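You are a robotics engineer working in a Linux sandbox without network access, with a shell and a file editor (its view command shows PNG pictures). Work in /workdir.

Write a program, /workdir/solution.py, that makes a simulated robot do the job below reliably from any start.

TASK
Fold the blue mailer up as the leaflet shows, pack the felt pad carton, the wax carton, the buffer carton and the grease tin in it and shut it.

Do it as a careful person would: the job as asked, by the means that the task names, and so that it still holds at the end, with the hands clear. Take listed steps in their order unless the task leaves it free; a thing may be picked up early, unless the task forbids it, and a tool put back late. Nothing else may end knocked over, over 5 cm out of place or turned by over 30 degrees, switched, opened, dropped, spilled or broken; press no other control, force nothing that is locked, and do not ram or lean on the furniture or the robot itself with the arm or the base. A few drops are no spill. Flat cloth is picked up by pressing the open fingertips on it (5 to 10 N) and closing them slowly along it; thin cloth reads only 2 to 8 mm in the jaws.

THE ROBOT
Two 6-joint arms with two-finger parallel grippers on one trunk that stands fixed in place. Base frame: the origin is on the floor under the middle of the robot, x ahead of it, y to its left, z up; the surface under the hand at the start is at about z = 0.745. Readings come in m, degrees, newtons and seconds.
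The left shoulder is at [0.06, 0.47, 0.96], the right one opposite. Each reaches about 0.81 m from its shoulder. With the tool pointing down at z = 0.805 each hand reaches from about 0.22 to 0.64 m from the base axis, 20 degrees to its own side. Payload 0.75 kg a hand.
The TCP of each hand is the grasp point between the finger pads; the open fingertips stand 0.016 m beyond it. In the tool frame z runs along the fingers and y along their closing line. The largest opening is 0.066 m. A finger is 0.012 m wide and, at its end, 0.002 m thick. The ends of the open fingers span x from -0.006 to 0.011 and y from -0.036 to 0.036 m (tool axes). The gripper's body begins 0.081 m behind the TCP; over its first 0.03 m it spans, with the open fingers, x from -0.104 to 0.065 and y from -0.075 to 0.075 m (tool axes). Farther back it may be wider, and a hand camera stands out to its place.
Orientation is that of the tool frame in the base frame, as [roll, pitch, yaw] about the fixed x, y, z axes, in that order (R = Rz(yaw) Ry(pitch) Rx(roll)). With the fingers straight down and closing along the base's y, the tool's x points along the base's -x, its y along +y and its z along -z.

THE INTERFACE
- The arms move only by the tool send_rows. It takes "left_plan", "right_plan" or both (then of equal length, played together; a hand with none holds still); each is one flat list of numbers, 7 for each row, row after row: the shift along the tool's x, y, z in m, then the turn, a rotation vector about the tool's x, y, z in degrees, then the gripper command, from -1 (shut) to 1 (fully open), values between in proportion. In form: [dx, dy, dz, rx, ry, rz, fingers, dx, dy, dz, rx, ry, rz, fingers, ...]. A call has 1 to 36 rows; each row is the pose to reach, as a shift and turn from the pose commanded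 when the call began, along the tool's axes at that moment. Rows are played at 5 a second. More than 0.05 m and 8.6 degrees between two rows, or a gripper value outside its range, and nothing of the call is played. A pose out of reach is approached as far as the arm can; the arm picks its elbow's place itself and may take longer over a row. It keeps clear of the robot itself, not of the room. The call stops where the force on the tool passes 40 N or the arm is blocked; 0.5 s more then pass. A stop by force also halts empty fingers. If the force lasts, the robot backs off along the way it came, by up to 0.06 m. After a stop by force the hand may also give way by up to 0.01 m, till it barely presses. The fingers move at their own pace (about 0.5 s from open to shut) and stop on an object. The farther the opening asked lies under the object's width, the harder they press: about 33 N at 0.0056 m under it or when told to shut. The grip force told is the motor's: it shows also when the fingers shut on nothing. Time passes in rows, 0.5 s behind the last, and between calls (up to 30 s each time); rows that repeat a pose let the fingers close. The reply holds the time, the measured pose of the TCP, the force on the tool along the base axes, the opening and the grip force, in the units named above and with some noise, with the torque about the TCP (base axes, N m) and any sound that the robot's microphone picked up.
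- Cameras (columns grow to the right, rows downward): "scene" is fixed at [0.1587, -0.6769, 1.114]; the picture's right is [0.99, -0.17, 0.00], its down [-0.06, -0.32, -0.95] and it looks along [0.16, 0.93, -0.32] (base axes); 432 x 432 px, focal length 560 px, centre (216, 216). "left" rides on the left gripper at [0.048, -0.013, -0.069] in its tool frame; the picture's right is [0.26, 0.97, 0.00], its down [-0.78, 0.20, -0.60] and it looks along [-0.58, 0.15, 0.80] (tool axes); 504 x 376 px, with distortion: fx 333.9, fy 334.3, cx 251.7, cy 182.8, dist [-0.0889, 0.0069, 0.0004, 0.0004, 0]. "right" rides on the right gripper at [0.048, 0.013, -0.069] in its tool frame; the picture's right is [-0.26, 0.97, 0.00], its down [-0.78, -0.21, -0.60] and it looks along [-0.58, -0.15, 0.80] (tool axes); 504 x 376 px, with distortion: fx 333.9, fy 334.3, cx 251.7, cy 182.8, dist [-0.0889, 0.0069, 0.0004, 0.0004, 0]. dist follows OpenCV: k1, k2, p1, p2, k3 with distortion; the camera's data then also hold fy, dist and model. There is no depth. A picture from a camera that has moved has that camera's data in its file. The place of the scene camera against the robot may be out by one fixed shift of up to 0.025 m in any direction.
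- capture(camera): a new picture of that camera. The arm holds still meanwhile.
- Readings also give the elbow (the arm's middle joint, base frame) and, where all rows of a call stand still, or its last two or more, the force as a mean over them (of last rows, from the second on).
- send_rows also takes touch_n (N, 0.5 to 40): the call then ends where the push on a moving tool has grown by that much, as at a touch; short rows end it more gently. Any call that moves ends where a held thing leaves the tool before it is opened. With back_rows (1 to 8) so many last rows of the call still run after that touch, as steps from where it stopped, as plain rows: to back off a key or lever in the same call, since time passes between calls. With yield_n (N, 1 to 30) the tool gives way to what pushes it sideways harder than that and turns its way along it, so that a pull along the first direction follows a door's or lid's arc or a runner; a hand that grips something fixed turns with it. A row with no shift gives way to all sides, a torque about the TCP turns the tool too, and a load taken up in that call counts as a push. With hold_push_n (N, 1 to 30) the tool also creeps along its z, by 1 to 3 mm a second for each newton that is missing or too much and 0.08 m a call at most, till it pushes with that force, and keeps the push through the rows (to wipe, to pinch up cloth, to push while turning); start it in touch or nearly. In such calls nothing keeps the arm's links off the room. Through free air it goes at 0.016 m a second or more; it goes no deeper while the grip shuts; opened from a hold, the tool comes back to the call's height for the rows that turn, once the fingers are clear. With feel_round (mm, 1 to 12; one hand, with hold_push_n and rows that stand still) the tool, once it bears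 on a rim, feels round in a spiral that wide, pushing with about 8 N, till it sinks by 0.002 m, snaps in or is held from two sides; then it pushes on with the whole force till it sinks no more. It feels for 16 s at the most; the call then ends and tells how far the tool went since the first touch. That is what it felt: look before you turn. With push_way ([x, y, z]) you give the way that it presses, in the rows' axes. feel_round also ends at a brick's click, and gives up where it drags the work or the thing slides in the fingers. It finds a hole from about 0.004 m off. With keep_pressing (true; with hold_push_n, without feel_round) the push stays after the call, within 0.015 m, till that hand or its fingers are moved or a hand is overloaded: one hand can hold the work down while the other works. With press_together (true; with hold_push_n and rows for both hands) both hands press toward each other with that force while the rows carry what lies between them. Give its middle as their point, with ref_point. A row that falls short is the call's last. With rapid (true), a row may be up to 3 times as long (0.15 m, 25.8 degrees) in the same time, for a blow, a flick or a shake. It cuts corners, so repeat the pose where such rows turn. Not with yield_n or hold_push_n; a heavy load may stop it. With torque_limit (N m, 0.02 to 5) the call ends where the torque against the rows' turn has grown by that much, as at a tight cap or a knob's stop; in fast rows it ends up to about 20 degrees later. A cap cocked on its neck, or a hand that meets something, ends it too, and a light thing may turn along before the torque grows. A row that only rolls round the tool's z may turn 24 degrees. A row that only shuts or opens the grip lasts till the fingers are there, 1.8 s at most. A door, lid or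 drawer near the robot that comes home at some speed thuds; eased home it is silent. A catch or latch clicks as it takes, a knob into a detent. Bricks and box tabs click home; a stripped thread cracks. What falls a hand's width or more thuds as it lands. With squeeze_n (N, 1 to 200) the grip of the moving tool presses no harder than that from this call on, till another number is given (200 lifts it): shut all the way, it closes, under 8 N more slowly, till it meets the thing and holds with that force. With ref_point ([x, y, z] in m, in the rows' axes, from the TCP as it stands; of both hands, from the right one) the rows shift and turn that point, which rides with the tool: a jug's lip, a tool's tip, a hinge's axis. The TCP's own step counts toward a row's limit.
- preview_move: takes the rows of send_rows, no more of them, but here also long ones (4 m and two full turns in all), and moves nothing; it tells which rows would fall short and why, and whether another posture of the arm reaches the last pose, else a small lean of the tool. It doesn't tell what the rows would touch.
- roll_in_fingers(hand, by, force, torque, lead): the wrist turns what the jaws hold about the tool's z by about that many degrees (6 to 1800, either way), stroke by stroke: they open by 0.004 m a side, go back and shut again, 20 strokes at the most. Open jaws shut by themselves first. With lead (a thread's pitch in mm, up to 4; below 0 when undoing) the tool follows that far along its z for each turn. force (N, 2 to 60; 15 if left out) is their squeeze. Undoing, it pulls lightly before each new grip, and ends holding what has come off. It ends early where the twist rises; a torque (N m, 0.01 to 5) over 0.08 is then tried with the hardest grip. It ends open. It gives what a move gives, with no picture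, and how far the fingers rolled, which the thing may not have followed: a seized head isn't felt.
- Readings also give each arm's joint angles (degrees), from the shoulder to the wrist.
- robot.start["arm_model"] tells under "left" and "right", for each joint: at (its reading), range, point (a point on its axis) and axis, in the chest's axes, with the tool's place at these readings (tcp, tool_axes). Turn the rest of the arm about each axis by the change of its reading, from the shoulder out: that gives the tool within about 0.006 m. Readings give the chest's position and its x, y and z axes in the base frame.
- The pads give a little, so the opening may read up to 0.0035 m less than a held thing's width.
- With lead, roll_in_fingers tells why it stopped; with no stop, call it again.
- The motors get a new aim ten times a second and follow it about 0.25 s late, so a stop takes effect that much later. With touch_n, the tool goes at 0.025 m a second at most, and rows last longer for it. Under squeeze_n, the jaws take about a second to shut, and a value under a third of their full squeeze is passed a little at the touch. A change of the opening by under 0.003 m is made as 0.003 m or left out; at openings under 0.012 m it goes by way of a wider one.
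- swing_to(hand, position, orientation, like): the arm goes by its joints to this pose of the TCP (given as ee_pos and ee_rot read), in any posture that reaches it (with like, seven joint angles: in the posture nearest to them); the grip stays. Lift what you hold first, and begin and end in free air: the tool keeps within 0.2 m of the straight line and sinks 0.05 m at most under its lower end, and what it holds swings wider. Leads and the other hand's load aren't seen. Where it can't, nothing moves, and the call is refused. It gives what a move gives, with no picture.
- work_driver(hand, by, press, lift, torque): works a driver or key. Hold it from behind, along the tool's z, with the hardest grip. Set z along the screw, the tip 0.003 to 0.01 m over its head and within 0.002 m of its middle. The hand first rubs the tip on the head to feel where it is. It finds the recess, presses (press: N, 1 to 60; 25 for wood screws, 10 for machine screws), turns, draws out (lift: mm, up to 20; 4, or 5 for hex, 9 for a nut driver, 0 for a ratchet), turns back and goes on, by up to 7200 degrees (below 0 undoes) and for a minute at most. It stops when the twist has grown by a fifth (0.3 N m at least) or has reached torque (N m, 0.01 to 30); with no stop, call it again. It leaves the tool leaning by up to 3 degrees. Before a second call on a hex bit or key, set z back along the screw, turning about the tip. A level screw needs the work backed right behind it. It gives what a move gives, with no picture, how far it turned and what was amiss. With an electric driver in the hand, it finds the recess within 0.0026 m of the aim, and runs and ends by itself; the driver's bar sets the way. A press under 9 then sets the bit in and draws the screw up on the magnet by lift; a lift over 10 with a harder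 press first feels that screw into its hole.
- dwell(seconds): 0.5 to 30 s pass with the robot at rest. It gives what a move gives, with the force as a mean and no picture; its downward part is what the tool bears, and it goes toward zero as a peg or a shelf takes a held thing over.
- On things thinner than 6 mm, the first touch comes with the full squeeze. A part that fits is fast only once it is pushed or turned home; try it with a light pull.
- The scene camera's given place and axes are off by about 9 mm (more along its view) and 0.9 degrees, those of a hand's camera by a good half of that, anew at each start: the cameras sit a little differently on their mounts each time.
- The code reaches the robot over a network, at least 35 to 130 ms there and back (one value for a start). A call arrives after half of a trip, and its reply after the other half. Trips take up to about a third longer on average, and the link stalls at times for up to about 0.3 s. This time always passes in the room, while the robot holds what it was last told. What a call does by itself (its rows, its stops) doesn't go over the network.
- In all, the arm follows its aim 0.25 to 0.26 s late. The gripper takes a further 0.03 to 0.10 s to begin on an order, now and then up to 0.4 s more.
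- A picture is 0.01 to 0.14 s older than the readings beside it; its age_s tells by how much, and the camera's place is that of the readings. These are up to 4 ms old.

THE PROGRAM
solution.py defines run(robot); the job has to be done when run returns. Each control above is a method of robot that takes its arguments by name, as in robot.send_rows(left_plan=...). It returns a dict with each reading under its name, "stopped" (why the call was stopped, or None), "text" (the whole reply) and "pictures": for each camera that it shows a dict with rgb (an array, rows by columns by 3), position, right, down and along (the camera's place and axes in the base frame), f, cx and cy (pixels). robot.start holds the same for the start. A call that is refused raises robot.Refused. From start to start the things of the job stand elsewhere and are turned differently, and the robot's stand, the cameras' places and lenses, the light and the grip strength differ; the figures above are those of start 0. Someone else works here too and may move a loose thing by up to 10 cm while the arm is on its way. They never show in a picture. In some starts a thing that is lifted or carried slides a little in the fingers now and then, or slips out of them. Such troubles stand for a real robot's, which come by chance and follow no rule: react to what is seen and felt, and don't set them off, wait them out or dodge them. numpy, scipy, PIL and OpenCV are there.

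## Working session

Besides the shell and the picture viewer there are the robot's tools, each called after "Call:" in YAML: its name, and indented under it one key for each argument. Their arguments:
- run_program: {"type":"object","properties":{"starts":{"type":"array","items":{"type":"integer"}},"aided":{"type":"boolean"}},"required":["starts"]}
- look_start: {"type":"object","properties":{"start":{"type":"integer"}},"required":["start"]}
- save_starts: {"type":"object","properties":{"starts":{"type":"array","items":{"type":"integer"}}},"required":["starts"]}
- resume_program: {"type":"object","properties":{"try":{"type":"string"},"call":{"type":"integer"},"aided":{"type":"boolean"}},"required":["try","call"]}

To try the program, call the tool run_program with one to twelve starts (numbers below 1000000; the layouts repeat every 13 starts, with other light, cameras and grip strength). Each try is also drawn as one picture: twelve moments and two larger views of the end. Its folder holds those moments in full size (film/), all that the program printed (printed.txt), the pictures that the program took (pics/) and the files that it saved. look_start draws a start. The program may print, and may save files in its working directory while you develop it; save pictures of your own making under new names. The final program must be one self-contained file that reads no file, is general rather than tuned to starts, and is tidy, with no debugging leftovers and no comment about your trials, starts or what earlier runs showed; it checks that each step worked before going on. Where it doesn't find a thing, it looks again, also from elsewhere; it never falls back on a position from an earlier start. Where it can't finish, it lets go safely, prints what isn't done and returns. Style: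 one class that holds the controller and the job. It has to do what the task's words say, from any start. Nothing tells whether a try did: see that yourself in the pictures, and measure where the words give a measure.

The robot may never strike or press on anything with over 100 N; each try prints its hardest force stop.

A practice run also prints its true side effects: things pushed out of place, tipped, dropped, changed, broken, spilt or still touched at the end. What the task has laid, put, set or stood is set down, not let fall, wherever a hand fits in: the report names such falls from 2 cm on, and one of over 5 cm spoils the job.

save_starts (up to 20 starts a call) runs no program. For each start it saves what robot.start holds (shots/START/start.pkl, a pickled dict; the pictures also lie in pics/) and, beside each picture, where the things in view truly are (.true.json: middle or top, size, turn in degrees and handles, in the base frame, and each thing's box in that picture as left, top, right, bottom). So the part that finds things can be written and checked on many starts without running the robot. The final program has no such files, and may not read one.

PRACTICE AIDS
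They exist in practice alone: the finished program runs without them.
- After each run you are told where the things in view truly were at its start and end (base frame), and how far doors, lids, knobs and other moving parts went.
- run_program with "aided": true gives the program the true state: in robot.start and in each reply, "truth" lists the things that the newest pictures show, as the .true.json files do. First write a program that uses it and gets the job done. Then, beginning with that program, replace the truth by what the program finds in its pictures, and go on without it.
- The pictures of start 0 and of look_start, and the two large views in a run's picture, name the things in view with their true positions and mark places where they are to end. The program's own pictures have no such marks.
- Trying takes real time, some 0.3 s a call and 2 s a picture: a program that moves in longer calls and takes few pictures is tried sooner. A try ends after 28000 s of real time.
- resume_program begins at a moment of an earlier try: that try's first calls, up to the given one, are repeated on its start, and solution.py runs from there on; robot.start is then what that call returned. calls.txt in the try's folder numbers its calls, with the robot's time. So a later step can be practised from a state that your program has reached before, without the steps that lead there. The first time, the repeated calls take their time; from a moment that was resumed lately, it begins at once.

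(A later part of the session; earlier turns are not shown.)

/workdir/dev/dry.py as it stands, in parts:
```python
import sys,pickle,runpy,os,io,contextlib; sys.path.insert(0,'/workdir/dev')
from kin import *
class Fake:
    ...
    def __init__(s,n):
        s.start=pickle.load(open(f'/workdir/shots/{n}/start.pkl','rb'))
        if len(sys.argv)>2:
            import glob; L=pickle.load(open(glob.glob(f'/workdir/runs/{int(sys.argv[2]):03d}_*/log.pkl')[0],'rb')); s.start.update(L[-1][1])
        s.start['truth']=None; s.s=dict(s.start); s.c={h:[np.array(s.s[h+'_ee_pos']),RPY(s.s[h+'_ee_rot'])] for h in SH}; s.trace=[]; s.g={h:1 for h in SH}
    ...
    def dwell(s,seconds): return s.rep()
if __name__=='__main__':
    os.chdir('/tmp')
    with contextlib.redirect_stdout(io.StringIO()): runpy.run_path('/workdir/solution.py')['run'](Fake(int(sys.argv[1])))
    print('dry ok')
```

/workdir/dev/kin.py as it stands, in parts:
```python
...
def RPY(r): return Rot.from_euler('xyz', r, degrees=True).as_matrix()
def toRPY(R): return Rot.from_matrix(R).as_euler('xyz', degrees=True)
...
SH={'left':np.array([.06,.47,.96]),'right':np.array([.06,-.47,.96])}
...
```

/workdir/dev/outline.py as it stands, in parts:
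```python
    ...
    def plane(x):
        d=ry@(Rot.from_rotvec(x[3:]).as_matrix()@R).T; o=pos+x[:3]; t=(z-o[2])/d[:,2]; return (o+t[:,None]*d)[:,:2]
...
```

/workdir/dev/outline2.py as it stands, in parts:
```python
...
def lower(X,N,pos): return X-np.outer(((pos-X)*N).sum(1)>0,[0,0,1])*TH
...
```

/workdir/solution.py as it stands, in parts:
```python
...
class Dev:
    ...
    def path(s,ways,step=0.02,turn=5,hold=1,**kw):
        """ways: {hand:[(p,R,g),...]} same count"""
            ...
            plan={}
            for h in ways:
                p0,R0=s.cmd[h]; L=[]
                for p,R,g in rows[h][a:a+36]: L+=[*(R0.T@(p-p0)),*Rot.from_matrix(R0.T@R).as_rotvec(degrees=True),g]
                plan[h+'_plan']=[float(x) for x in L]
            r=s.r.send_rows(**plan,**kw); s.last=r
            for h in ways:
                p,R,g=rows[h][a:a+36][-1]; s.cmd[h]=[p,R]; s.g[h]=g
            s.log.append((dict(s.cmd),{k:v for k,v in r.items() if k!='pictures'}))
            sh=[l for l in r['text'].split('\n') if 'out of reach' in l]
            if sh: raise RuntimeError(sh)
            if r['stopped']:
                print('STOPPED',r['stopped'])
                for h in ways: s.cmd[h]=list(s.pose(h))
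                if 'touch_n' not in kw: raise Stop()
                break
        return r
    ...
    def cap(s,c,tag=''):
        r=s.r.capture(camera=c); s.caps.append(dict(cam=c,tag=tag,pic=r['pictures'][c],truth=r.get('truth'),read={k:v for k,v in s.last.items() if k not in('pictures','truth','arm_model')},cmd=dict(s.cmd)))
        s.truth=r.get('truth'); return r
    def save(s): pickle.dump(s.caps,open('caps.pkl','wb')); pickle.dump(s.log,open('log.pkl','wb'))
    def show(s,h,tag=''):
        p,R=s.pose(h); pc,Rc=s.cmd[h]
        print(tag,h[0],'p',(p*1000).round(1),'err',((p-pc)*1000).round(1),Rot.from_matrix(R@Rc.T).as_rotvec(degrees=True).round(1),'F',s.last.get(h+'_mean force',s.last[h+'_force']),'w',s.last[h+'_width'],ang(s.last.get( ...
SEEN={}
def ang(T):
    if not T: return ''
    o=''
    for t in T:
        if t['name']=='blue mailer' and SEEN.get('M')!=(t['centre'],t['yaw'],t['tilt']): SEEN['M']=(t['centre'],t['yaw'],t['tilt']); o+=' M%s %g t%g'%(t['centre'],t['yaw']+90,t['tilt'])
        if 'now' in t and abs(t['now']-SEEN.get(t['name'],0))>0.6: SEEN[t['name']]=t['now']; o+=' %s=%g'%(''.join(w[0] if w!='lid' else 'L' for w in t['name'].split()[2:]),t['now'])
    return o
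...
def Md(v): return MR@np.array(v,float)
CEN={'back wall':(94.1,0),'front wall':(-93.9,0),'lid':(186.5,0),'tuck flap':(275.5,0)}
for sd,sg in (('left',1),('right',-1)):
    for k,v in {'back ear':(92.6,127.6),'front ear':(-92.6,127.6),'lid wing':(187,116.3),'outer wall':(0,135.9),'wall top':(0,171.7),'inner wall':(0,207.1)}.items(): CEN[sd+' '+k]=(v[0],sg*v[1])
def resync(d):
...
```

```bash
mkdir -p /workdir/s; cd /workdir/s
cat > 00_head.py <<'E'
"""Folds a roll-end mailer, packs four goods in it and shuts it.

Lengths are in mm, angles in degrees, forces in N. The mailer's frame has u toward the lid, v to the left
and z up from the table. A panel's angle is 0 when it lies flat in its parent's plane and 90 when folded.
"""
import cv2
import numpy as np
from scipy.optimize import least_squares
from scipy.sparse.csgraph import dijkstra
from scipy.spatial import cKDTree
from scipy.spatial.transform import Rotation

HANDS = ("left", "right")
SIDE = {"left": 1, "right": -1}
TABLE = 745.0
CARD = 3.0
OPEN = 66.0

# The arms: shoulder places, joint ranges, and how the joints give under weight, friction and load.
SHOULDER = {"left": np.array([60.0, 470, 960]), "right": np.array([60.0, -470, 960])}
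JOINT_RANGE = np.array([[-175, -104, 2, -175, 0, -175], [175, 70, 178, 175, 126, 175]])
STIFFNESS = np.radians([92, 265, 227, 37, 37, 15]) * 1000
FRICTION = np.array([0.22, 0.53, 0.43, 0.2, 0.15, 0.2])
SAG = np.array([0, 0.145, 0.13, 0.75, 0.6, 0]) / 1000
PLATFORM = (172, 840)

# The gripper behind its fingers, as boxes in the tool frame: lowest and highest corner.
HAND_BOXES = np.array([[[-33, -75, -111], [33, 75, -81]], [[-112, -22, -140], [-33, 22, -96]],
                       [[30, -30, -105], [65, 30, -64]], [[-35, -35, -235], [35, 35, -111]]], "f")

# The blank. Each panel: parent, a point of its hinge, its direction away from the hinge, its outline.
EAR = [(63, 100), (124.5, 100), (122.4, 132.2), (108.7, 157.3), (67, 157.3), (63, 155.3)]
PANELS = {
    "base": (None, (0, 0), (0, 0), [(-61.5, -103.4), (61.5, -103.4), (61.5, 103.4), (-61.5, 103.4)]),
    "front wall": ("base", (-61.5, 0), (-1, 0), [(-61.5, 100), (-126.4, 100), (-126.4, 10), (-119.4, 7),
                   (-116.5, 0), (-119.4, -7), (-126.4, -10), (-126.4, -100), (-61.5, -100)]),
    "back wall": ("base", (61.5, 0), (1, 0), [(61.5, -100), (126.3, -100), (126.3, 100), (61.5, 100)]),
    "lid": ("back wall", (126.3, 0), (1, 0), [(126.3, -92), (246.3, -92), (246.3, 92), (126.3, 92)]),
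    "flap": ("lid", (246.3, 0), (1, 0), [(246.3, 87), (285.3, 87), (295.2, 83.7), (302.4, 75.4), (304.5, 65),
             (304.5, -65), (302.4, -75.4), (295.2, -83.7), (285.3, -87), (246.3, -87)])}
for side, sign in SIDE.items():
    for name, parent, hinge, outline in (
            ("front ear", "front wall", 100, [(-u, v) for u, v in EAR]),
            ("back ear", "back wall", 100, EAR),
            ("wing", "lid", 92, [(129.2, 92), (239.5, 92), (219.9, 147.7), (180.1, 147.8), (157.6, 133.3),
                                 (142, 119.1), (133.3, 105.7)]),
            ("outer wall", "base", 103.4, [(-63, 103.4), (63, 103.4), (63, 168.3), (-63, 168.3)]),
            ("wall top", f"{side} outer wall", 168.3, [(-59, 168.3), (59, 168.3), (59, 175), (-59, 175)]),
            ("inner wall", f"{side} wall top", 175, [(-59, 175), (59, 175), (55.9, 239.2), (-55.9, 239.2)])):
        PANELS[f"{side} {name}"] = (parent, (0, sign * hinge), (0, sign), [(u, sign * v) for u, v in outline])


class MailerPacker:
E
cat > 10_init.py <<'E'
    def __init__(self, robot):
        self.robot = robot
        self.last = robot.start
        self.random = np.random.default_rng(0)
        self.offset = {hand: np.zeros(6) for hand in HANDS}
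        self.shift = {hand: np.zeros(3) for hand in HANDS}
        self.bias = {hand: np.zeros(6) for hand in HANDS}
        self.slack = {hand: np.zeros(6) for hand in HANDS}
        self.force = {hand: np.zeros(3) for hand in HANDS}
        self.opening = {hand: OPEN for hand in HANDS}
        self.sent = {hand: self.read_pose(hand) for hand in HANDS}
        self.joints = {hand: self.read_joints(hand) for hand in HANDS}
        self.place = np.zeros(3)
        self.angles = dict.fromkeys(PANELS, 0.0)
        self.obstacles = {}
        self.panel_points = {name: self.fill(panel[3]) for name, panel in PANELS.items()}
        self.hand_points = self.hand_surface()
        leans = [(x, y) for x in range(-60, 61, 10) for y in range(-60, 61, 10) if np.hypot(x, y) <= 61]
        self.turns = np.array([self.lean(np.degrees(np.arctan2(y, x)), np.hypot(x, y), 0)
                               @ self.about(2, np.degrees(np.arctan2(y, x)) + spin)
                               for x, y in leans for spin in range(0, 360, 15)])

E
cat > 20_geometry.py <<'E'
    # ---- geometry ----

    @staticmethod
    def about(axis, angle):
        """Rotation matrices about the x, y or z axis (0, 1, 2)."""
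        angle = np.radians(angle)
        i, j = (axis + 1) % 3, (axis + 2) % 3
        turn = np.zeros(np.shape(angle) + (3, 3))
        turn[..., axis, axis] = 1
        turn[..., i, i] = turn[..., j, j] = np.cos(angle)
        turn[..., j, i], turn[..., i, j] = np.sin(angle), -np.sin(angle)
        return turn

    def lean(self, toward, tilt, roll):
        """A tool whose fingers lean from straight down toward a heading; at roll 0 its camera leads."""
        return self.about(2, toward) @ self.about(1, -np.asarray(tilt)) @ self.about(2, roll) * [1, -1, -1]

    def links(self, hand, joints):
        """The TCP, the tool's axes, and the origin and frame of each joint."""
        q = np.moveaxis(joints, -1, 0)
        sign = -SIDE[hand]
        frames = [self.about(2, sign * q[0])]
        for axis, angle in ((1, q[1]), (1, q[2] - 90), (0, sign * q[3]), (1, q[4]), (0, sign * q[5])):
            frames.append(frames[-1] @ self.about(axis, angle))
        elbow = SHOULDER[hand] + frames[1] @ [59.55, 0, 300]
        wrist = elbow + frames[2] @ [300, 0, 0]
        origins = [SHOULDER[hand], SHOULDER[hand], elbow, wrist, wrist, wrist]
        return wrist + frames[5] @ [200, 0, 0], frames[5] @ self.about(1, 90), origins, frames

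    def pose_of(self, hand, joints):
        """Where the tool truly is when the joints read so."""
        position, axes = self.links(hand, joints + self.offset[hand])[:2]
        return position + self.shift[hand], axes

    def joints_for(self, hand, position, axes):
        """The joint readings at which the tool truly has this pose; NaN where it is out of reach."""
        wrist = position - self.shift[hand] - 200 * axes[..., 2] - SHOULDER[hand]
        x, y, z = np.moveaxis(wrist, -1, 0)
        span, upper = np.linalg.norm(wrist, axis=-1), np.hypot(59.55, 300)
        span = np.where(span < upper + 299, span, np.nan)
        waist, rise = np.degrees(np.arctan2(y, x)), np.degrees(np.arctan2(z, np.hypot(x, y)))
        lift = np.degrees(np.arccos(np.clip((upper ** 2 + span ** 2 - 300 ** 2) / (2 * upper * span), -1, 1)))
        drop = np.degrees(np.arccos(np.clip((300 ** 2 + span ** 2 - upper ** 2) / (600 * span), -1, 1)))
        shoulder = np.degrees(np.arctan2(300, 59.55)) - rise - lift
        rest = self.about(1, rise - drop) @ self.about(2, -waist) @ axes @ self.about(1, -90)
        forearm, pitch, roll = np.degrees([np.arctan2(rest[..., 1, 0], -rest[..., 2, 0]),
                                           np.arccos(np.clip(rest[..., 0, 0], -1, 1)),
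                                           np.arctan2(rest[..., 0, 1], rest[..., 0, 2])])
        sign = -SIDE[hand]
        return np.stack([sign * waist, shoulder, drop - rise - shoulder + 90, sign * forearm, pitch, sign * roll],
                        -1) - self.offset[hand]

    def to_base(self, points, place=None):
        """Points of the mailer's frame in the robot's base frame."""
        x, y, heading = self.place if place is None else place
        return np.asarray(points, float) @ self.about(2, heading).T + [x, y, TABLE]

    def to_mailer(self, points):
        return (np.asarray(points, float) - [*self.place[:2], TABLE]) @ self.about(2, self.place[2])

    def fold(self, angles):
        """For each panel, the turn and shift that take it from the flat blank to its folded place."""
        frames = {"base": (np.eye(3), np.zeros(3))}
        for name, (parent, hinge, (du, dv), _) in list(PANELS.items())[1:]:
            own = self.about(0, dv * angles[name]) if dv else self.about(1, -du * angles[name])
            hinge = np.array([*hinge, CARD / 2])
            turn, shift = frames[parent]
            frames[name] = (turn @ own, turn @ (hinge - own @ hinge) + shift)
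        return frames

    def underside(self, name, u, v, angles):
        """The folded place of a point on a panel's underside, and the way in which a push there folds it."""
        turn, shift = self.fold({**self.angles, **angles})[name]
        return turn @ [u, v, 0] + shift, turn[:, 2]

    @staticmethod
    def fill(outline):
        """Points along a panel's outline and over its middle plane."""
        outline = np.array(outline, "f")
        (u0, v0), (u1, v1) = outline.min(0), outline.max(0)
        points = [(u, v) for u in np.arange(u0 + 6, u1, 12) for v in np.arange(v0 + 6, v1, 12)
                  if cv2.pointPolygonTest(outline, (float(u), float(v)), False) > 0]
        for a, b in zip(outline, np.roll(outline, 1, 0)):
            points += list(np.linspace(a, b, int(np.linalg.norm(a - b) / 6) + 1, endpoint=False))
        return np.c_[points, np.full(len(points), CARD / 2)]

    @staticmethod
    def hand_distance(x, y, z, opening):
        """How far points of the tool frame lie from the fingers and from the rest of the gripper."""
        back = 16 - z
        taper = np.clip(back, 0, 60)
        across = np.abs(y) - np.float32(opening / 2)
        fingers = np.maximum(np.maximum(-back, back - 97), np.maximum(
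            0.93 * (np.abs(x - 2) - 6 - 0.367 * taper),
            np.maximum(0.91 * (across - 2 - 0.45 * taper), 0.1 * taper - across)))
        body = np.inf
        for low, high in HAND_BOXES:
            (cx, cy, cz), (hx, hy, hz) = (low + high) / 2, (high - low) / 2
            body = np.minimum(body, np.maximum(np.maximum(np.abs(x - cx) - hx, np.abs(y - cy) - hy),
                                               np.abs(z - cz) - hz))
        return fingers, body

    def hand_surface(self):
        """Points on the gripper's body, and on one finger of the shut gripper, in the tool frame."""
        body = np.vstack([np.stack(np.meshgrid(*[np.linspace(a, b, int((b - a) / 22) + 2) for a, b in box.T]),
                                   -1).reshape(-1, 3) for box in HAND_BOXES])
        finger = [(2 + x * (6 + 0.367 * min(back, 60)), y * (2 + 0.45 * min(back, 60)), 16 - back)
                  for back in range(0, 97, 12) for x in (-1, 0, 1) for y in (0, 1)]
        return body, np.array(finger)

    def hand_cloud(self, position, axes, opening):
        body, finger = self.hand_points
        finger = finger + [0, opening / 2, 0]
        return np.vstack([body, finger, finger * [1, -1, 1]]) @ axes.T + position

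    def surroundings(self, hand, angles=None, touch=()):
        """Points, in the base frame, on all that a hand has to keep clear of, and on what it may touch."""
        other = HANDS[hand == "left"]
        clouds = {**self.obstacles, other: self.hand_cloud(*self.pose_of(other, self.joints[other]), self.opening[other])}
        for name, (turn, shift) in self.fold({**self.angles, **(angles or {})}).items():
            points = self.panel_points[name] @ turn.T + shift
            clouds[name] = self.to_base(points[points[:, 2] > 2 * CARD])
        return (np.vstack([points for name, points in clouds.items() if name not in touch]),
                np.vstack([np.zeros((0, 3))] + [clouds[name] for name in touch if name in clouds]))

    def room(self, hand, joints, opening, clouds):
        """For arm postures: the gap round the fingers, round the rest, and from fingers to what they may touch."""
        position, axes, origins, _ = self.links(hand, joints + self.offset[hand])
        position = position + self.shift[hand]
        corners = axes @ self.hand_points[0].T + position[:, :, None]
        body = np.minimum(corners[:, 2] - TABLE - CARD,
                          np.maximum(corners[:, 0] - PLATFORM[0], corners[:, 2] - PLATFORM[1])).min(1)
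        forearm = origins[3] + np.array([0, 0.2, 0.4, 0.6])[:, None, None] * (origins[2] - origins[3])
        body = np.minimum(body, cKDTree(np.vstack(clouds)).query(forearm)[0].min(0) - 45)
        gaps = []
        for points in clouds:
            points = points[cKDTree(position - 100 * axes[..., 2]).query(points, distance_upper_bound=170)[0] < 170]
            local = [points.astype("f") @ axes[..., k].T.astype("f") - (position * axes[..., k]).sum(1).astype("f")
                     for k in range(3)]
            near, rest = (gap.min(0, initial=99) - CARD / 2 for gap in self.hand_distance(*local, opening))
            gaps.append(near)
            body = np.minimum(body, rest)
        return gaps[0], body, gaps[1]

E
cat > 30_motion.py <<'E'
    # ---- moving the arms ----

    def read_pose(self, hand):
        return (np.array(self.last[f"{hand}_ee_pos"]) * 1000,
                Rotation.from_euler("xyz", self.last[f"{hand}_ee_rot"], degrees=True).as_matrix())

    def read_joints(self, hand):
        """The joint readings, taken from the tool's pose, which is told more finely."""
        position, axes = self.read_pose(hand)
        return self.joints_for(hand, position + self.shift[hand], axes) + self.offset[hand]

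    def fingertip(self, hand, finger=0):
        """Where the end of a finger (-1, 1), or the middle between both, now is in the mailer's frame."""
        position, axes = self.pose_of(hand, self.read_joints(hand))
        return self.to_mailer(position + axes @ [2, finger * self.last[f"{hand}_width"] * 500, 16])

    def aim(self, hand, joints, force):
        """The pose to command so that the soft joints come to these readings while the tool pushes so."""
        position, axes, origins, frames = self.links(hand, joints)
        sign = -SIDE[hand]
        pivots = [frame[:, k] * s for frame, k, s in zip(frames, (2, 1, 1, 0, 1, 0), (sign, 1, 1, sign, 1, sign))]
        masses = ((0.79, origins[1] + frames[1] @ [20, 0, 230]), (0.32, origins[2] + frames[2] @ [105, 0, 0]),
                  (0.41, origins[2] + frames[2] @ [250, 0, 0]), (0.115, origins[3] + frames[4] @ [46, 0, 10]),
                  (0.6, position + axes @ [-25, 0, -95]))
        weight = [sum(np.cross(centre - origins[j], [0, 0, -9.81 * mass]) @ pivots[j]
                      for mass, centre in masses[max(j - 1, 0):]) for j in range(6)]
        load = (np.cross(pivots, position - np.array(origins)) @ force) / STIFFNESS
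        return self.links(hand, joints - SAG * weight + FRICTION * self.slack[hand] + load + self.bias[hand])[:2]

    def play(self, hand, rows, rest=1):
        """Sends rows of joint readings, opening and force to one arm; a stop on the way raises RuntimeError."""
        rows = rows + rows[-1:] * rest
        while rows:
            origin, frame = previous = self.sent[hand]
            plan = []
            while rows and len(plan) < 36:
                joints, opening, force = rows[0]
                self.slack[hand] = np.clip(self.slack[hand] + (joints - self.joints[hand]) / 0.15, -1, 1)
                self.joints[hand], self.opening[hand], self.force[hand] = rows[0]
                position, axes = self.aim(hand, joints, force)
                turn = Rotation.from_matrix(previous[1].T @ axes).as_rotvec(degrees=True)
                share = 1 / max(1, np.linalg.norm(position - previous[0]) / 48, np.linalg.norm(turn) / 8.4)
                previous = (previous[0] + share * (position - previous[0]),
                            previous[1] @ Rotation.from_rotvec(share * turn, degrees=True).as_matrix())
                plan.append([*(frame.T @ (previous[0] - origin) / 1000),
                             *Rotation.from_matrix(frame.T @ previous[1]).as_rotvec(degrees=True), opening / 33 - 1])
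                if np.linalg.norm(Rotation.from_matrix(frame.T @ previous[1]).as_rotvec()) > 2.6:
                    break
                rows = rows[int(share == 1):]
            self.last = self.robot.send_rows(**{f"{hand}_plan": np.ravel(plan).tolist()})
            self.sent[hand] = previous
            if self.last["stopped"] or "out of reach" in self.last["text"]:
                self.sent[hand], self.joints[hand] = self.read_pose(hand), self.read_joints(hand)
                self.force[hand] = np.zeros(3)
                raise RuntimeError(f"the {hand} arm was stopped: {self.last['stopped'] or 'out of reach'}")

    def follow(self, hand, targets, pace=12, rest=1):
        """Moves the TCP along straight lines through (position, axes, opening, force), at pace mm a row."""
        rows = []
        start = (*self.pose_of(hand, self.joints[hand]), self.opening[hand], self.force[hand])
        for target in targets:
            turn = Rotation.from_matrix(start[1].T @ target[1]).as_rotvec()
            count = int(max(np.linalg.norm(target[0] - start[0]) / pace, np.degrees(np.linalg.norm(turn)) / 6)) + 1
            for share in np.arange(1, count + 1) / count:
                position, _, opening, force = (a + share * (b - a) for a, b in zip(start, target))
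                axes = start[1] @ Rotation.from_rotvec(share * turn).as_matrix()
                rows.append((self.joints_for(hand, position, axes), opening, force))
            start = target
        joints = np.array([self.joints[hand]] + [row[0] for row in rows])
        if not np.abs(np.diff(joints, axis=0)).max() < 60:
            raise RuntimeError(f"the {hand} arm cannot follow its way")
        self.play(hand, rows, rest)

    def nudge(self, hand, by=(0, 0, 0), opening=None, force=None, **how):
        """Shifts the hand along the mailer's axes, and changes its opening or its push."""
        position, axes = self.pose_of(hand, self.joints[hand])
        turn = self.about(2, self.place[2])
        self.follow(hand, [(position + turn @ by, axes, self.opening[hand] if opening is None else opening,
                            self.force[hand] if force is None else turn @ force)], **how)

    def settle(self, hand):
        """Trims the aim of a hand in free air till it stands where it should."""
        for _ in range(4):
            wanted, found = self.joints[hand], self.read_joints(hand)
            if np.linalg.norm(self.pose_of(hand, wanted)[0] - self.pose_of(hand, found)[0]) < 0.8:
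                break
            error = np.where(np.abs(wanted - found) > 0.06, wanted - found, 0)
            self.bias[hand] += 0.7 * error * (np.abs(self.slack[hand]) > 0.5)
            self.slack[hand] = np.where(error != 0, np.sign(error), self.slack[hand])
            self.play(hand, [(wanted, self.opening[hand], self.force[hand])])

E
cat > 40_plan.py <<'E'
    # ---- planning ----

    def stage(self, point, turns, opening=0.0, finger=0, push=None, force=(0, 0, 0), touch=(), angles=None, back=0):
        """One stop on a hand's way: the tool poses to choose from that put a fingertip at a point.

        All is in the mailer's frame. finger is 0 for the middle, or a direction for the finger lying that way.
        With push, the tip's face that looks that way comes to the point. back draws the hand back along its fingers.
        """
        turns = np.reshape(turns, (-1, 3, 3))
        tips = turns @ [2, 0, 16 + back]
        if np.any(finger):
            tips = tips + turns[..., 1] * np.sign(turns[..., 1] @ finger)[:, None] * (opening / 2 + 1)
        if push is not None:
            depth = np.abs(push @ turns[..., :2]) @ [6, 1 if np.any(finger) else opening / 2 + 2]
            tips = tips + depth[:, None] * push
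        heading = self.about(2, self.place[2])
        return dict(position=self.to_base(point - tips), axes=heading @ turns, opening=opening,
                    force=heading @ force, touch=touch, angles=angles)

    def choose(self, hand, stages):
        """The cheapest run of tool poses through the stages: clear of things, off the joints' ends, smooth."""
        before, total, trail = self.joints[hand][None], np.zeros(1), []
        for stage in stages:
            joints = self.joints_for(hand, stage["position"], stage["axes"])
            margin = np.minimum(joints - JOINT_RANGE[0] - [0, 0, 0, 0, 6, 0], JOINT_RANGE[1] - joints).min(1)
            kept = np.flatnonzero(margin > 3)
            if not len(kept):
                raise RuntimeError(f"the {hand} arm cannot reach there")
            joints = joints[kept]
            fingers, body, touched = self.room(hand, joints, stage["opening"],
                                               self.surroundings(hand, stage["angles"], stage["touch"]))
            cost = sum((np.maximum(wanted - gap, 0) / scale) ** 2 for gap, wanted, scale in (
                (fingers, 8, 3), (body, 20, 5), (touched, 0, 1), (margin[kept], 15, 5)))
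            cost = cost + np.broadcast_to(stage.get("cost", 0), len(margin))[kept]
            steps = cKDTree(joints).data[:, None] - before[None]
            steps = (steps ** 2).sum(-1)
            steps = total + (steps / 200 + (steps / 1200) ** 3 if trail else np.sqrt(steps) / 100)
            total, before = cost + steps.min(1), joints
            trail.append((kept, steps.argmin(1), np.minimum(fingers + 5, body)))
        index, way, gaps = total.argmin(), [], []
        for stage, (kept, parents, gap) in zip(stages[::-1], trail[::-1]):
            way.insert(0, (stage["position"][kept[index]], stage["axes"][kept[index]], stage["opening"], stage["force"]))
            gaps.insert(0, gap[index])
            index = parents[index]
        self.note(hand, way, gaps, total.min())
        return way

    def travel(self, hand, target):
        """Takes the hand through free air to a pose, round whatever stands in the way."""
        position, axes, opening = target[:3]
        ends = np.array([self.joints[hand], self.joints_for(hand, position, axes)])
        clouds = self.surroundings(hand)

        def gap(joints):
            fingers, body, _ = self.room(hand, joints, max(opening, self.opening[hand]), clouds)
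            tips, tools = self.pose_of(hand, joints)
            height = tips[:, 2] + 16 * tools[:, 2, 2] - opening / 2 * np.abs(tools[:, 2, 1]) - TABLE
            return np.minimum(np.minimum(fingers, body), height)

        def line(a, b):
            return np.linspace(a, b, int(np.abs((b - a) * [2, 2, 1.5, 1, 1, 0.7]).max() / 4) + 2)

        shares = self.random.uniform(-0.1, 1.1, (300, 1))
        nodes = ends[0] + shares * (ends[1] - ends[0]) + self.random.normal(size=(300, 6)) * [15, 15, 15, 20, 20, 30]
        tips, tools = self.pose_of(hand, ends)
        backed = [self.joints_for(hand, tips - out * tools[..., 2] + [0, 0, up], tools)
                  for out, up in ((40, 0), (0, 40), (60, 60), (120, 0), (0, 140))]
        nodes = np.vstack([*backed, nodes - [0, 15, 0, 0, 0, 0]])
        nodes = nodes[((nodes > JOINT_RANGE[0] + [5, 5, 5, 5, 15, 5]) & (nodes < JOINT_RANGE[1] - 5)).all(1)]
        nodes = np.vstack([ends, nodes[gap(nodes) > 25]])
        lengths = np.linalg.norm((nodes[:, None] - nodes[None]) * [2, 2, 1.5, 1, 1, 0.7], axis=-1) + 5
        allowed, checked = np.minimum(np.r_[gap(ends) - 2, np.full(len(nodes) - 2, 20)], 20), set()
        while True:
            parents = dijkstra(lengths, False, 1, return_predecessors=True)[1]
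            route = [0]
            while route[-1] != 1:
                route.append(parents[route[-1]])
            legs = [leg for leg in zip(route, route[1:]) if leg not in checked]
            if not legs or len(checked) > 400:
                break
            for a, b in legs:
                joints = line(nodes[a], nodes[b])
                steps = np.arange(len(joints))
                short = np.minimum(np.minimum(allowed[a] + steps, allowed[b] + steps[::-1]), 20) - gap(joints)
                lengths[a, b] = lengths[b, a] = lengths[a, b] + 100 * max(short.max(), 0)
                checked.add((a, b))
        joints = np.vstack([line(nodes[a], nodes[b])[1:] for a, b in zip(route, route[1:])])
        self.play(hand, [(row, opening, np.zeros(3)) for row in joints[::-1][::2][::-1]])

    def leaning(self, toward, spread=90, tilts=(0, 61)):
        """The tool turns whose fingers lean within a range of tilts and near a heading."""
        fingers = self.turns[:, :, 2]
        tilt = np.degrees(np.arccos(np.clip(-fingers[:, 2], -1, 1)))
        aside = (np.degrees(np.arctan2(fingers[:, 1], fingers[:, 0])) - toward + 180) % 360 - 180
        return self.turns[(tilt >= tilts[0] - 0.1) & (tilt <= tilts[1] + 0.1) & ((np.abs(aside) <= spread) | (tilt < 1))]

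    def note(self, *what):
        pass

E
sed -i 's/steps = cKDTree(joints).data\[:, None\] - before\[None\]/steps = joints[:, None] - before[None]/' 40_plan.py
cat > 50_job.py <<'E'
    # ---- holding and folding ----

    def hold(self, hand, spots, turns, press=18, opening=OPEN / 2, angles=None):
        """Pins the blank to the table with one hand, at whichever of the spots suits it best."""
        points = np.repeat([[u, v, CARD] for u, v in spots], len(turns), 0)
        turns = np.tile(turns, (len(spots), 1, 1))
        way = self.choose(hand, [self.stage(points + [0, 0, up], turns, opening, [0, 0, -1.0], back=back, angles=angles)
                                 for up, back in ((30, 50), (15, 15), (0, 0))])
        self.travel(hand, way[0])
        self.follow(hand, way[1:2], pace=20, rest=0)
        self.follow(hand, [(*way[2][:3], np.array([0, 0, -press]))], pace=5, rest=2)

    def release(self, hand, back=60, up=40):
        """Lifts a hand off and draws it back along its fingers."""
        position, axes = self.pose_of(hand, self.joints[hand])
        self.follow(hand, [(position + [0, 0, 8], axes, self.opening[hand], np.zeros(3)),
                           (position + [0, 0, up] - back * axes[:, 2], axes, self.opening[hand], np.zeros(3))], 25, 0)

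    def fold_ear(self, hand, side, end):
        """Sweeps an ear in, far past square, so that it stays near square when it springs back."""
        name, sign = f"{side} {end} ear", SIDE[side]
        spot = (93.5 if end == "back" else -93.5, sign * 140)
        start = self.angles[name]
        turns = self.leaning(-90 * sign, 100, (15, 61))
        point, push = self.underside(name, *spot, {name: start - 25})
        stages = [self.stage(point + [0, sign * 30, 20], turns, push=push, back=20), self.stage(point, turns, push=push)]
        for angle in np.linspace(start, 155, 11):
            point, push = self.underside(name, *spot, {name: angle})
            stages.append(self.stage(point, turns, push=push, force=push * max(angle, 0) / 50, touch=[name],
                                     angles={name: angle}))
        way = self.choose(hand, stages)
        self.travel(hand, way[0])
        self.follow(hand, way[1:])
        self.follow(hand, [(*stop[:3], np.zeros(3)) for stop in way[::-1]], pace=20, rest=0)
        self.angles[name] = 80

E
cat > ../dev/devx.py <<'E'

import pickle,time,sys
ABBR={'front wall':'fw','back wall':'bw','lid':'lid','flap':'flap','base':'base'}
for sd in HANDS:
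    for k,v in {'back ear':'be','front ear':'fe','wing':'w','outer wall':'ow','wall top':'wt','inner wall':'iw'}.items(): ABBR[sd+' '+k]=sd[0]+v
FULL={v:k for k,v in ABBR.items()}
def tname(n): return 'base' if n=='blue mailer' else n[12:].replace('lid wing','wing').replace('tuck ','') if n.startswith('blue mailer') else None
CEN={'base':(0,0),'back wall':(94.1,0),'front wall':(-93.9,0),'lid':(186.5,0),'flap':(275.5,0)}
for sd,sg in SIDE.items():
    for k,v in {'back ear':(92.6,127.6),'front ear':(-92.6,127.6),'wing':(187,116.3),'outer wall':(0,135.9),'wall top':(0,171.7),'inner wall':(0,207.1)}.items(): CEN[sd+' '+k]=(v[0],sg*v[1])
class Dev(MailerPacker):
    def __init__(s,robot):
        super().__init__(robot); s.caps=[]; s.seen={}; s.fake=type(robot).__name__=='Fake'; np.set_printoptions(suppress=True,linewidth=200)
    def cal4(s):
        s.offset={'left':np.array([0.68,0.65,-0.65,-3.04,1.9,-1.74]),'right':np.array([2.5,1.68,-1.55,-7.36,0.78,-2.97])}; s.shift['left']=np.array([3.4,-3.3,0])
    def at(s,x,y,hd,**A): s.place=np.array([x,y,hd],float); s.angles.update({FULL[k]:v for k,v in A.items()})
    def rehome(s,dz=8):
        for h in HANDS:
            p,R=s.pose_of(h,s.read_joints(h)); q=s.joints_for(h,p+[0,0,dz],R); p,R=s.aim(h,q,np.zeros(3))
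            s.opening[h]=min(66,s.last[h+'_width']*1000)
            s.last=s.robot.swing_to(hand=h,position=(p/1000).tolist(),orientation=Rotation.from_matrix(R).as_euler('xyz',degrees=True).tolist(),like=np.insert(q,2,0).tolist()); s.sent[h]=(p,R); s.joints[h]=q
    def cap(s,c,tag=''):
        r=s.robot.capture(camera=c); s.caps.append(dict(cam=c,tag=tag,pic=r['pictures'][c],truth=r.get('truth'),read={k:v for k,v in s.last.items() if k not in('pictures','truth','arm_model')},place=s.place.copy(),angles=dict(s.angles))); s.last={**s.last,'truth':r.get('truth')}; return r
    def sync(s,pose=True):
        T={tname(t['name']):t for t in s.last.get('truth') or []}; T={k:t for k,t in T.items() if k in PANELS}
        for k,t in T.items():
            if 'now' in t: s.angles[k]=t['now']
        def known(k): return k=='base' or (k in T and known(PANELS[k][0]))
        F=s.fold(s.angles); K=[k for k in T if known(k) and (k=='base' or T[k]['centre'][2]<.80)]
        if len(K)<3 or not pose: return
        A=np.array([F[k][0]@[*CEN[k],1.5]+F[k][1] for k in K])[:,:2]; B=np.array([T[k]['centre'][:2] for k in K])*1000; a=A-A.mean(0); b=B-B.mean(0)
        hd=np.degrees(np.arctan2((a[:,0]*b[:,1]-a[:,1]*b[:,0]).sum(),(a*b).sum())); s.place=np.array([*(B.mean(0)-s.about(2,hd)[:2,:2]@A.mean(0)),hd])
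    def ang(s):
        o=''
        for t in s.last.get('truth') or []:
            k=tname(t['name'])
            if k=='base' and s.seen.get('M')!=(t['centre'],t['yaw'],t['tilt']): s.seen['M']=(t['centre'],t['yaw'],t['tilt']); o+=' M%d,%d,%g'%(t['centre'][0]*1000,t['centre'][1]*1000,t['yaw']+90)+(' t%g'%t['tilt'] if t['tilt'] else '')
            if k in ABBR and 'now' in t and abs(t['now']-s.seen.get(k,0))>1: s.seen[k]=t['now']; o+=' %s=%.0f'%(ABBR[k],t['now'])
        return o
    def show(s,h,tag=''):
        if s.fake: return
        e=(s.pose_of(h,s.read_joints(h))[0]-s.pose_of(h,s.joints[h])[0])@s.about(2,s.place[2]); f=lambda v:','.join('%.0f'%x for x in v)
        print(tag,h[0],f(s.fingertip(h)),'e',f(e),'F',f(np.array(s.last.get(h+'_mean force',s.last[h+'_force']))@s.about(2,s.place[2])),'w%.1f'%(s.last[h+'_width']*1000),s.ang(),*[l for l in s.last['text'].split('\n') if 'sound' in l.lower() or 'click' in l])
    def note(s,hand,way,gaps,cost):
        if not s.fake: return
        def d(R):
            R=s.about(2,-s.place[2])@R; az=np.degrees(np.arctan2(R[1,2],R[0,2])); t=np.degrees(np.arccos(min(1,-R[2,2]))); M=s.lean(az,t,0).T@R
            return '%.0f/%.0f/%.0f'%(az,t,-np.degrees(np.arctan2(M[1,0],M[0,0])))
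        print(sys._getframe(2).f_code.co_name,hand[0],'cost %.0f'%cost,'gap',*['%.0f'%min(g,40) for g in gaps],'|',*[d(way[i][1]) for i in sorted({0,len(way)//3,2*len(way)//3,len(way)-1})])
def run(robot):
    s=Dev(robot)
    try: exp(s)
    except RuntimeError as e:
        print('ERR',e); s.cap('scene'); print(s.ang())
        if s.fake: raise
    finally: pickle.dump(s.caps,open('caps.pkl','wb')); pickle.dump([({}, {k:v for k,v in s.last.items() if k!='pictures'})],open('log.pkl','wb'))
E
cat > ../dev/mk2.sh <<'E'
#!/bin/bash
# mk2.sh experiment.py -> solution.py (dev build)
cd /workdir; cat s/[0-8]*.py dev/devx.py "$@" > solution.py
E
chmod +x ../dev/mk2.sh
cat > ../dev/dry2.py <<'E'
import sys,pickle,runpy,os,glob,time; sys.path.insert(0,'/workdir/dev')
from kin import *
class Fake:
    class Refused(Exception): pass
    def __init__(s,n):
        s.start=pickle.load(open(f'/workdir/shots/{n}/start.pkl','rb'))
        if len(sys.argv)>2: s.start.update(pickle.load(open(glob.glob(f'/workdir/runs/{int(sys.argv[2]):03d}_*/log.pkl')[0],'rb'))[-1][1])
        s.start['truth']=None; s.s=dict(s.start); s.c={h:[np.array(s.s[h+'_ee_pos']),RPY(s.s[h+'_ee_rot'])] for h in SH}; s.g={h:s.s[h+'_width']/.033-1 for h in SH}; s.rows=0
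    def rep(s):
        for h in SH: s.s[h+'_ee_pos']=list(s.c[h][0]); s.s[h+'_ee_rot']=list(toRPY(s.c[h][1])); s.s[h+'_width']=(s.g[h]+1)*.033
        return dict(s.s,stopped=None,text='')
    def swing_to(s,hand,position,orientation,like=None): s.c[hand]=[np.array(position),RPY(orientation)]; return s.rep()
    def send_rows(s,left_plan=None,right_plan=None,**k):
        for h,pl in (('left',left_plan),('right',right_plan)):
            if pl is None: continue
            a=np.array(pl).reshape(-1,7); assert len(a)<=36 and np.isfinite(a).all(); b=np.vstack([np.zeros(7),a]); assert np.linalg.norm(np.diff(b[:,:3],axis=0),axis=1).max()<=.05
            r=Rot.from_rotvec(b[:,3:6],degrees=True); assert np.degrees((r[:-1].inv()*r[1:]).magnitude()).max()<8.6; assert abs(a[:,6]).max()<=1
            s.dv=max(getattr(s,'dv',0),np.linalg.norm(np.diff(b[:,3:6],axis=0),axis=1).max())
            p,R=s.c[h]; s.c[h]=[p+R@a[-1,:3],R@Rot.from_rotvec(a[-1,3:6],degrees=True).as_matrix()]; s.g[h]=a[-1,6]; s.rows+=len(a)+2.5
        return s.rep()
    def capture(s,camera): return s.rep()
    def dwell(s,seconds): return s.rep()
if __name__=='__main__':
    os.chdir('/tmp'); t=time.time(); f=Fake(int(sys.argv[1])); runpy.run_path('/workdir/solution.py')['run'](f)
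    print('dry ok: robot %.0f s, cpu %.1f s, max rotvec step %.1f'%(f.rows/5,time.time()-t,getattr(f,'dv',0)))
E
cat > ../dev/e20.py <<'E'
def exp(s):
    s.cal4(); s.at(397,155,8,bw=77,lw=-31,lbe=-9,rbe=-11,fw=80,lfe=-16,rfe=-16); s.cap('scene'); s.sync(); s.rehome()
    for side,other in (('left','right'),('right','left')):
        sg=SIDE[side]
        s.hold(other,[(0,-sg*v) for v in (30,50,70)],s.leaning(90*sg,40,(15,45)),press=15); s.sync(); s.show(other,'hold')
        for end in ('front','back'):
            s.fold_ear(side,side,end); s.sync(); s.show(side,end)
        s.release(other)
    s.cap('scene'); print(s.ang())
E
cd ..; dev/mk2.sh dev/e20.py; python3 dev/dry2.py 4 39
```

```text
hold r cost 5 gap 22 21 10 | 90/40/-45 90/40/-45 90/40/-45
fold_ear l cost 47 gap 22 2 14 16 20 21 27 28 31 29 22 22 15 | -127/50/-143 -121/58/-179 -101/51/176 -101/51/176
fold_ear l cost 21 gap 35 13 16 16 22 23 17 18 22 22 21 16 14 | -135/57/-135 -112/54/-128 -90/60/-90 -81/61/-84
hold l cost 6 gap 23 20 11 | -90/20/30 -90/20/45 -90/20/45
fold_ear r cost 26 gap 23 13 20 27 21 26 26 29 28 26 21 17 11 | -0/30/-150 -0/40/-135 72/32/78 104/41/31
fold_ear r cost 67 gap 23 0 22 18 20 24 19 19 22 20 17 16 11 | 63/45/-168 76/41/164 90/60/90 81/61/84

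dry ok: robot 100 s, cpu 4.2 s, max rotvec step 9.5
```

```bash
cd /workdir; sed -i 's|np.linalg.norm(turn) / 8.4)|np.linalg.norm(turn) / 7.6)|; s|as_rotvec()) > 2.6:|as_rotvec()) > 1.5:|' s/30_motion.py
sed -i 's|back=20), self.stage(point, turns, push=push)\]|back=20),\n                  self.stage(point, turns, push=push, touch=[name])]|' s/50_job.py
dev/mk2.sh dev/e20.py; python3 dev/dry2.py 4 39
```

```text
hold r cost 5 gap 22 21 10 | 90/40/-45 90/40/-45 90/40/-45
fold_ear l cost 42 gap 22 24 14 16 20 21 27 28 31 29 22 22 15 | -127/50/-143 -121/58/-179 -101/51/176 -101/51/176
fold_ear l cost 21 gap 35 13 16 16 22 23 17 18 22 22 21 16 14 | -135/57/-135 -112/54/-128 -90/60/-90 -81/61/-84
hold l cost 6 gap 23 20 11 | -90/20/30 -90/20/45 -90/20/45
fold_ear r cost 26 gap 23 22 20 27 21 26 26 29 28 26 21 17 11 | -0/30/-150 -0/40/-135 72/32/78 104/41/31
fold_ear r cost 72 gap 23 17 23 18 20 24 19 19 22 20 17 16 11 | 68/54/-173 76/41/164 90/60/90 81/61/84

dry ok: robot 104 s, cpu 4.1 s, max rotvec step 7.8
```

Call:
resume_program:
  try: "039_start4"
  call: 107
  aided: true

```text
start 4: the program ran to its end; ended at 192 s after 9 calls; force stops 1, the hardest at 46 N; side effects: spares box is still touched; picture: runs/041_start4/film.png
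truly, at the start (base frame, m): blue mailer middle [0.386, 0.152, 0.746], turned -84.0 degrees; felt pad carton middle [0.424, -0.345, 0.763], turned -169.0 degrees; blue mailer inside top [0.389, 0.152, 0.748], turned -84.0 degrees; wax carton middle [0.411, -0.278, 0.763], turned -169.0 degrees; buffer carton middle [0.398, -0.213, 0.763], turned -169.0 degrees; grease tin middle [0.343, -0.153, 0.763], turned -169.0 degrees; blue mailer front wall middle [0.292, 0.143, 0.746], turned to 0.0 degrees (shut 90.0, open 0.0); blue mailer right front ear middle [0.306, 0.016, 0.746], turned to -0.0 degrees (shut 90.0, open 0.0); blue mailer right outer wall middle [0.399, 0.017, 0.746], turned to 0.0 degrees (shut 90.0, open 0.0); blue mailer right wall top middle [0.402, -0.019, 0.746], turned to 0.0 degrees (shut 90.0, open 0.0); blue mailer back wall middle [0.479, 0.161, 0.746], turned to -0.0 degrees (shut 90.0, open 0.0); spares board middle [0.405, -0.249, 0.749], turned -169.0 degrees; blue mailer right back ear middle [0.49, 0.034, 0.746], turned to 0.0 degrees (shut 90.0, open 0.0); blue mailer left front ear middle [0.281, 0.27, 0.746], turned to -0.0 degrees (shut 90.0, open 0.0); blue mailer right inner wall middle [0.406, -0.054, 0.746], turned to 0.0 degrees (shut 90.0, open 0.0); blue mailer left outer wall middle [0.372, 0.287, 0.746], turned to 0.0 degrees (shut 90.0, open 0.0)
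truly, at the end (base frame, m): blue mailer middle [0.407, 0.159, 0.747], turned -82.0 degrees; felt pad carton middle [0.424, -0.345, 0.763], turned -169.0 degrees; blue mailer inside top [0.411, 0.16, 0.748], turned -82.0 degrees; wax carton middle [0.411, -0.279, 0.763], turned -169.0 degrees; buffer carton middle [0.398, -0.214, 0.763], turned -169.0 degrees; grease tin middle [0.344, -0.153, 0.763], turned -169.0 degrees; blue mailer left front ear middle [0.313, 0.274, 0.774], turned to -16.2 degrees (shut 90.0, open 0.0); blue mailer right outer wall middle [0.426, 0.025, 0.747], turned to 0.3 degrees (shut 90.0, open 0.0); blue mailer right front ear middle [0.348, 0.023, 0.774], turned to -15.6 degrees (shut 90.0, open 0.0); blue mailer right wall top middle [0.431, -0.011, 0.747], turned to 0.3 degrees (shut 90.0, open 0.0); blue mailer right back ear middle [0.499, 0.044, 0.775], turned to -11.2 degrees (shut 90.0, open 0.0); blue mailer front wall middle [0.337, 0.15, 0.777], turned to 73.5 degrees (shut 90.0, open 0.0); blue mailer left outer wall middle [0.389, 0.294, 0.747], turned to 0.0 degrees (shut 90.0, open 0.0); blue mailer left inner wall middle [0.379, 0.365, 0.748], turned to 0.8 degrees (shut 90.0, open 0.0); blue mailer back wall middle [0.476, 0.169, 0.778], turned to 75.9 degrees (shut 90.0, open 0.0); blue mailer right inner wall middle [0.436, -0.046, 0.747], turned to 0.0 degrees (shut 90.0, open 0.0)
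truly, parts that move: blue mailer front wall turns from 90 (shut) to 0 (open) degrees: 0 at the start, 0 to 80.7 on the way, 73.5 at the end; blue mailer right front ear turns from 90 (shut) to 0 (open) degrees: -0 at the start, -16.6 to -0 on the way, -15.6 at the end; blue mailer right outer wall turns from 90 (shut) to 0 (open) degrees: 0 at the start, 0 to 0.3 on the way, 0.3 at the end; blue mailer right wall top turns from 90 (shut) to 0 (open) degrees: 0 at the start, 0 to 0.3 on the way, 0.3 at the end; blue mailer back wall turns from 90 (shut) to 0 (open) degrees: -0 at the start, -0 to 76.7 on the way, 75.9 at the end; blue mailer right back ear turns from 90 (shut) to 0 (open) degrees: 0 at the start, -11.2 to 0 on the way, -11.2 at the end; blue mailer left front ear turns from 90 (shut) to 0 (open) degrees: -0 at the start, -16.6 to -0 on the way, -16.2 at the end; blue mailer right inner wall turns from 90 (shut) to 0 (open) degrees: 0 at the start, 0 to 0 on the way, 0 at the end
hold r -17,-72,9 e 1,-5,-2 F -10,-10,20 w31.7  M401,162,8 rfe=-17 rbe=-11 fw=80 bw=76 rw=-2 lfe=-17
ERR the left arm was stopped: stopped in row 7 (left hand): the force on the tool passed its limit at 46 N (the readings are from after the stop); the commanded pose is now the measured one
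 M407,159,8 rfe=-16 fw=74
```

View /workdir/runs/041_start4/film.png

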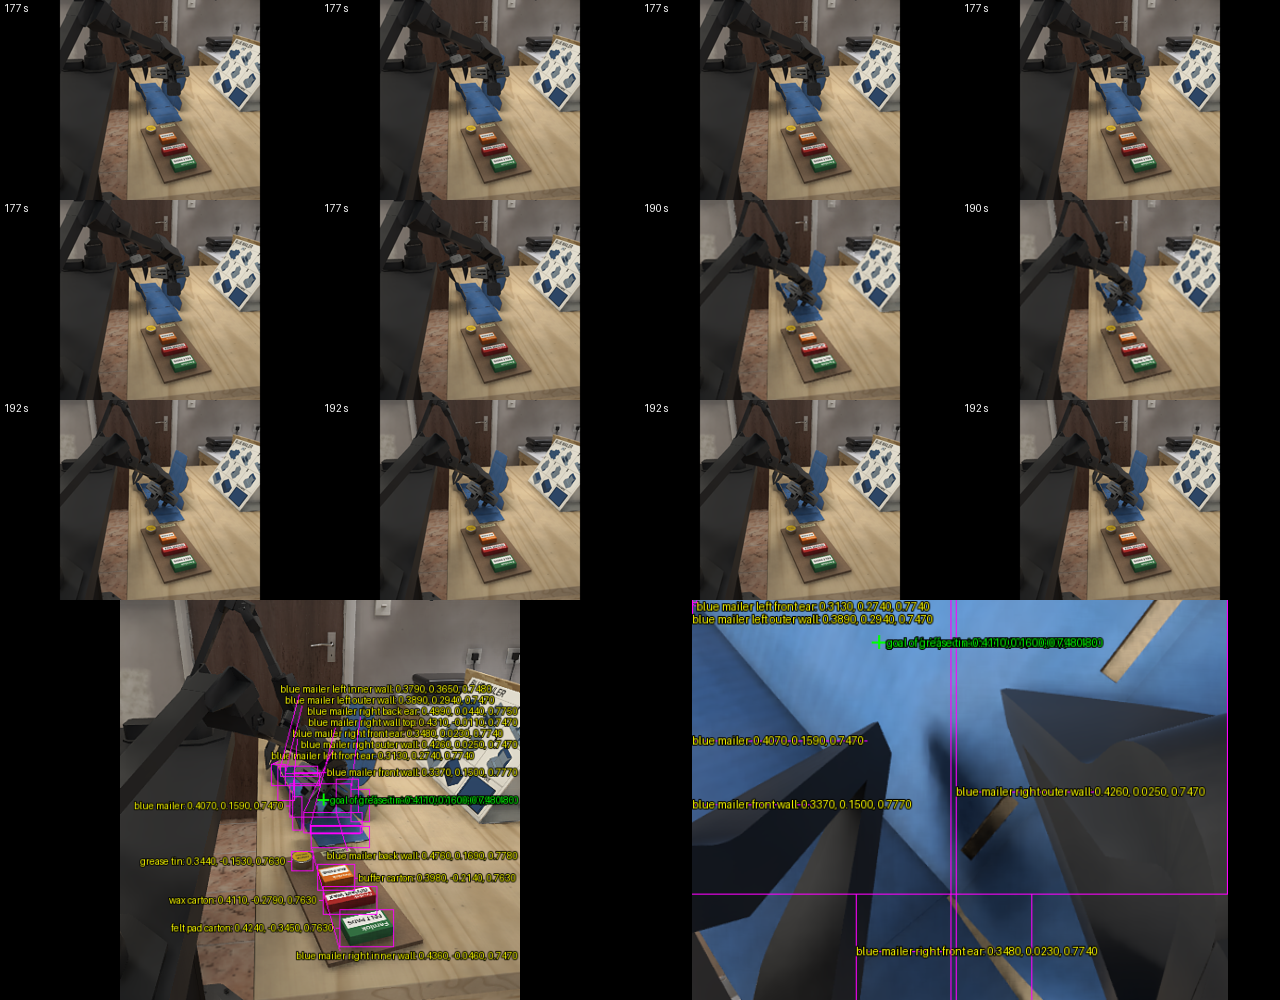

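```bash
cd /workdir; tail -11 runs/041_start4/calls.txt; python3 - <<'E'
import pickle
L=pickle.load(open('/workdir/runs/041_start4/log.pkl','rb'))[-1][1]
print(L['text'][:1200])
E
```

```text
106 176.8 s send_rows
107 176.9 s capture
108 177.0 s capture
109 177.8 s swing_to
110 178.6 s swing_to
111 181.5 s send_rows
112 182.6 s send_rows
113 184.8 s send_rows
114 190.0 s send_rows
115 191.7 s send_rows
116 191.8 s capture
time_s: 191.7
left_ee_pos: [0.2978, 0.3012, 0.795]
left_ee_rot: [-142.8, 37.3, 115.6]
left_force: [3.6, -0.6, -3.7]
left_moment: [-0.09, 0.03, -0.11]
left_width: 0.0
left_finger_force: 0.1
left_joint angles: [5.6, 27.5, 0.0, 129.9, 55.9, 61.2, -117.4]
left_elbow: [0.251, 0.451, 1.1991]
right_ee_pos: [0.4208, 0.0696, 0.7871]
right_ee_rot: [-142.0, -24.9, 33.4]
right_force: [0.9, -1.1, 1.2]
right_moment: [-0.12, 0.0, 0.04]
right_width: 0.0328
right_finger_force: 0.2
right_joint angles: [47.0, 57.0, 0.0, 61.6, 52.1, 41.2, 150.4]
right_elbow: [0.2541, -0.262, 1.073]
left joints allow a turn about the tool's z of: [50.0, -290.0]
chest position: [-0.0, 0.0, 0.9599]
chest axes: [[1.0, -0.0001, 0.0001], [0.0001, 1.0, 0.0001], [-0.0001, -0.0001, 1.0]]
stops so far: 1, the hardest at 46 N
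stopped in row 7 (left hand): the force on the tool passed its limit at 46 N (the readings are from after the stop); the commanded pose is now the measured one
```

```bash
cd /workdir; python3 - <<'E'
import re
p='s/40_plan.py'; t=open(p).read()
t=t.replace("""        tips = turns @ [2, 0, 16 + back]
""","""        tips, cost = turns @ [2, 0, 16 + back], 0
""")
t=t.replace("""            tips = tips + depth[:, None] * push
""","""            tips = tips + depth[:, None] * push
            cost = 0 if np.any(finger) else (np.maximum(0.35 - turns[..., 2] @ push, 0) / 0.07) ** 2
""")
t=t.replace("touch=touch, angles=angles)","touch=touch, angles=angles, cost=cost)")
t=t.replace('stage.get("cost", 0)','stage["cost"]').replace("(touched, 0, 1)","(touched, 0, 2)")
open(p,'w').write(t)
p='s/50_job.py'; t=open(p).read()
t=t.replace("for up, back in ((30, 50), (15, 15), (0, 0))","for up, back in ((30, 50), (8, 0), (0, 0))").replace("way[1:2], pace=20, rest=0","way[1:2], pace=20, rest=1")
t=t.replace("""        stages = [self.stage(point + [0, sign * 30, 20], turns, push=push, back=20),
                  self.stage(point, turns, push=push, touch=[name])]""","""        stages = [self.stage(point, turns, push=push, back=back) for back in (45, 0)]""")
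open(p,'w').write(t)
p='s/30_motion.py'; t=open(p).read()
t=t.replace("""                self.sent[hand], self.joints[hand] = self.read_pose(hand), self.read_joints(hand)
                self.force[hand] = np.zeros(3)
""","""                for halted in HANDS if self.last["stopped"] else [hand]:
                    self.sent[halted], self.joints[halted] = self.read_pose(halted), self.read_joints(halted)
                    self.force[halted] = np.zeros(3)
""")
open(p,'w').write(t)
E
dev/mk2.sh dev/e20.py; python3 dev/dry2.py 4 39
```

```text
hold r cost 6 gap 22 13 10 | 90/40/-45 90/40/-45 90/40/-45
fold_ear l cost 190 gap 7 6 16 22 31 31 24 27 21 15 14 15 13 | -56/36/-154 -56/36/-139 -68/54/-127 -101/51/-169
fold_ear l cost 32 gap 19 13 15 16 20 21 17 18 19 19 16 15 11 | -166/41/-179 -121/58/-179 -90/60/-165 -81/61/-159
hold l cost 8 gap 23 13 11 | -90/20/30 -90/20/45 -90/20/45
fold_ear r cost 24 gap 23 17 33 32 27 18 15 26 21 34 29 20 16 | -0/30/150 -0/40/165 63/22/42 108/32/-18
fold_ear r cost 541 gap 18 -2 23 10 12 18 20 17 17 18 17 16 11 | 90/40/-165 90/60/150 90/60/105 81/61/84

dry ok: robot 110 s, cpu 4.7 s, max rotvec step 8.0
```

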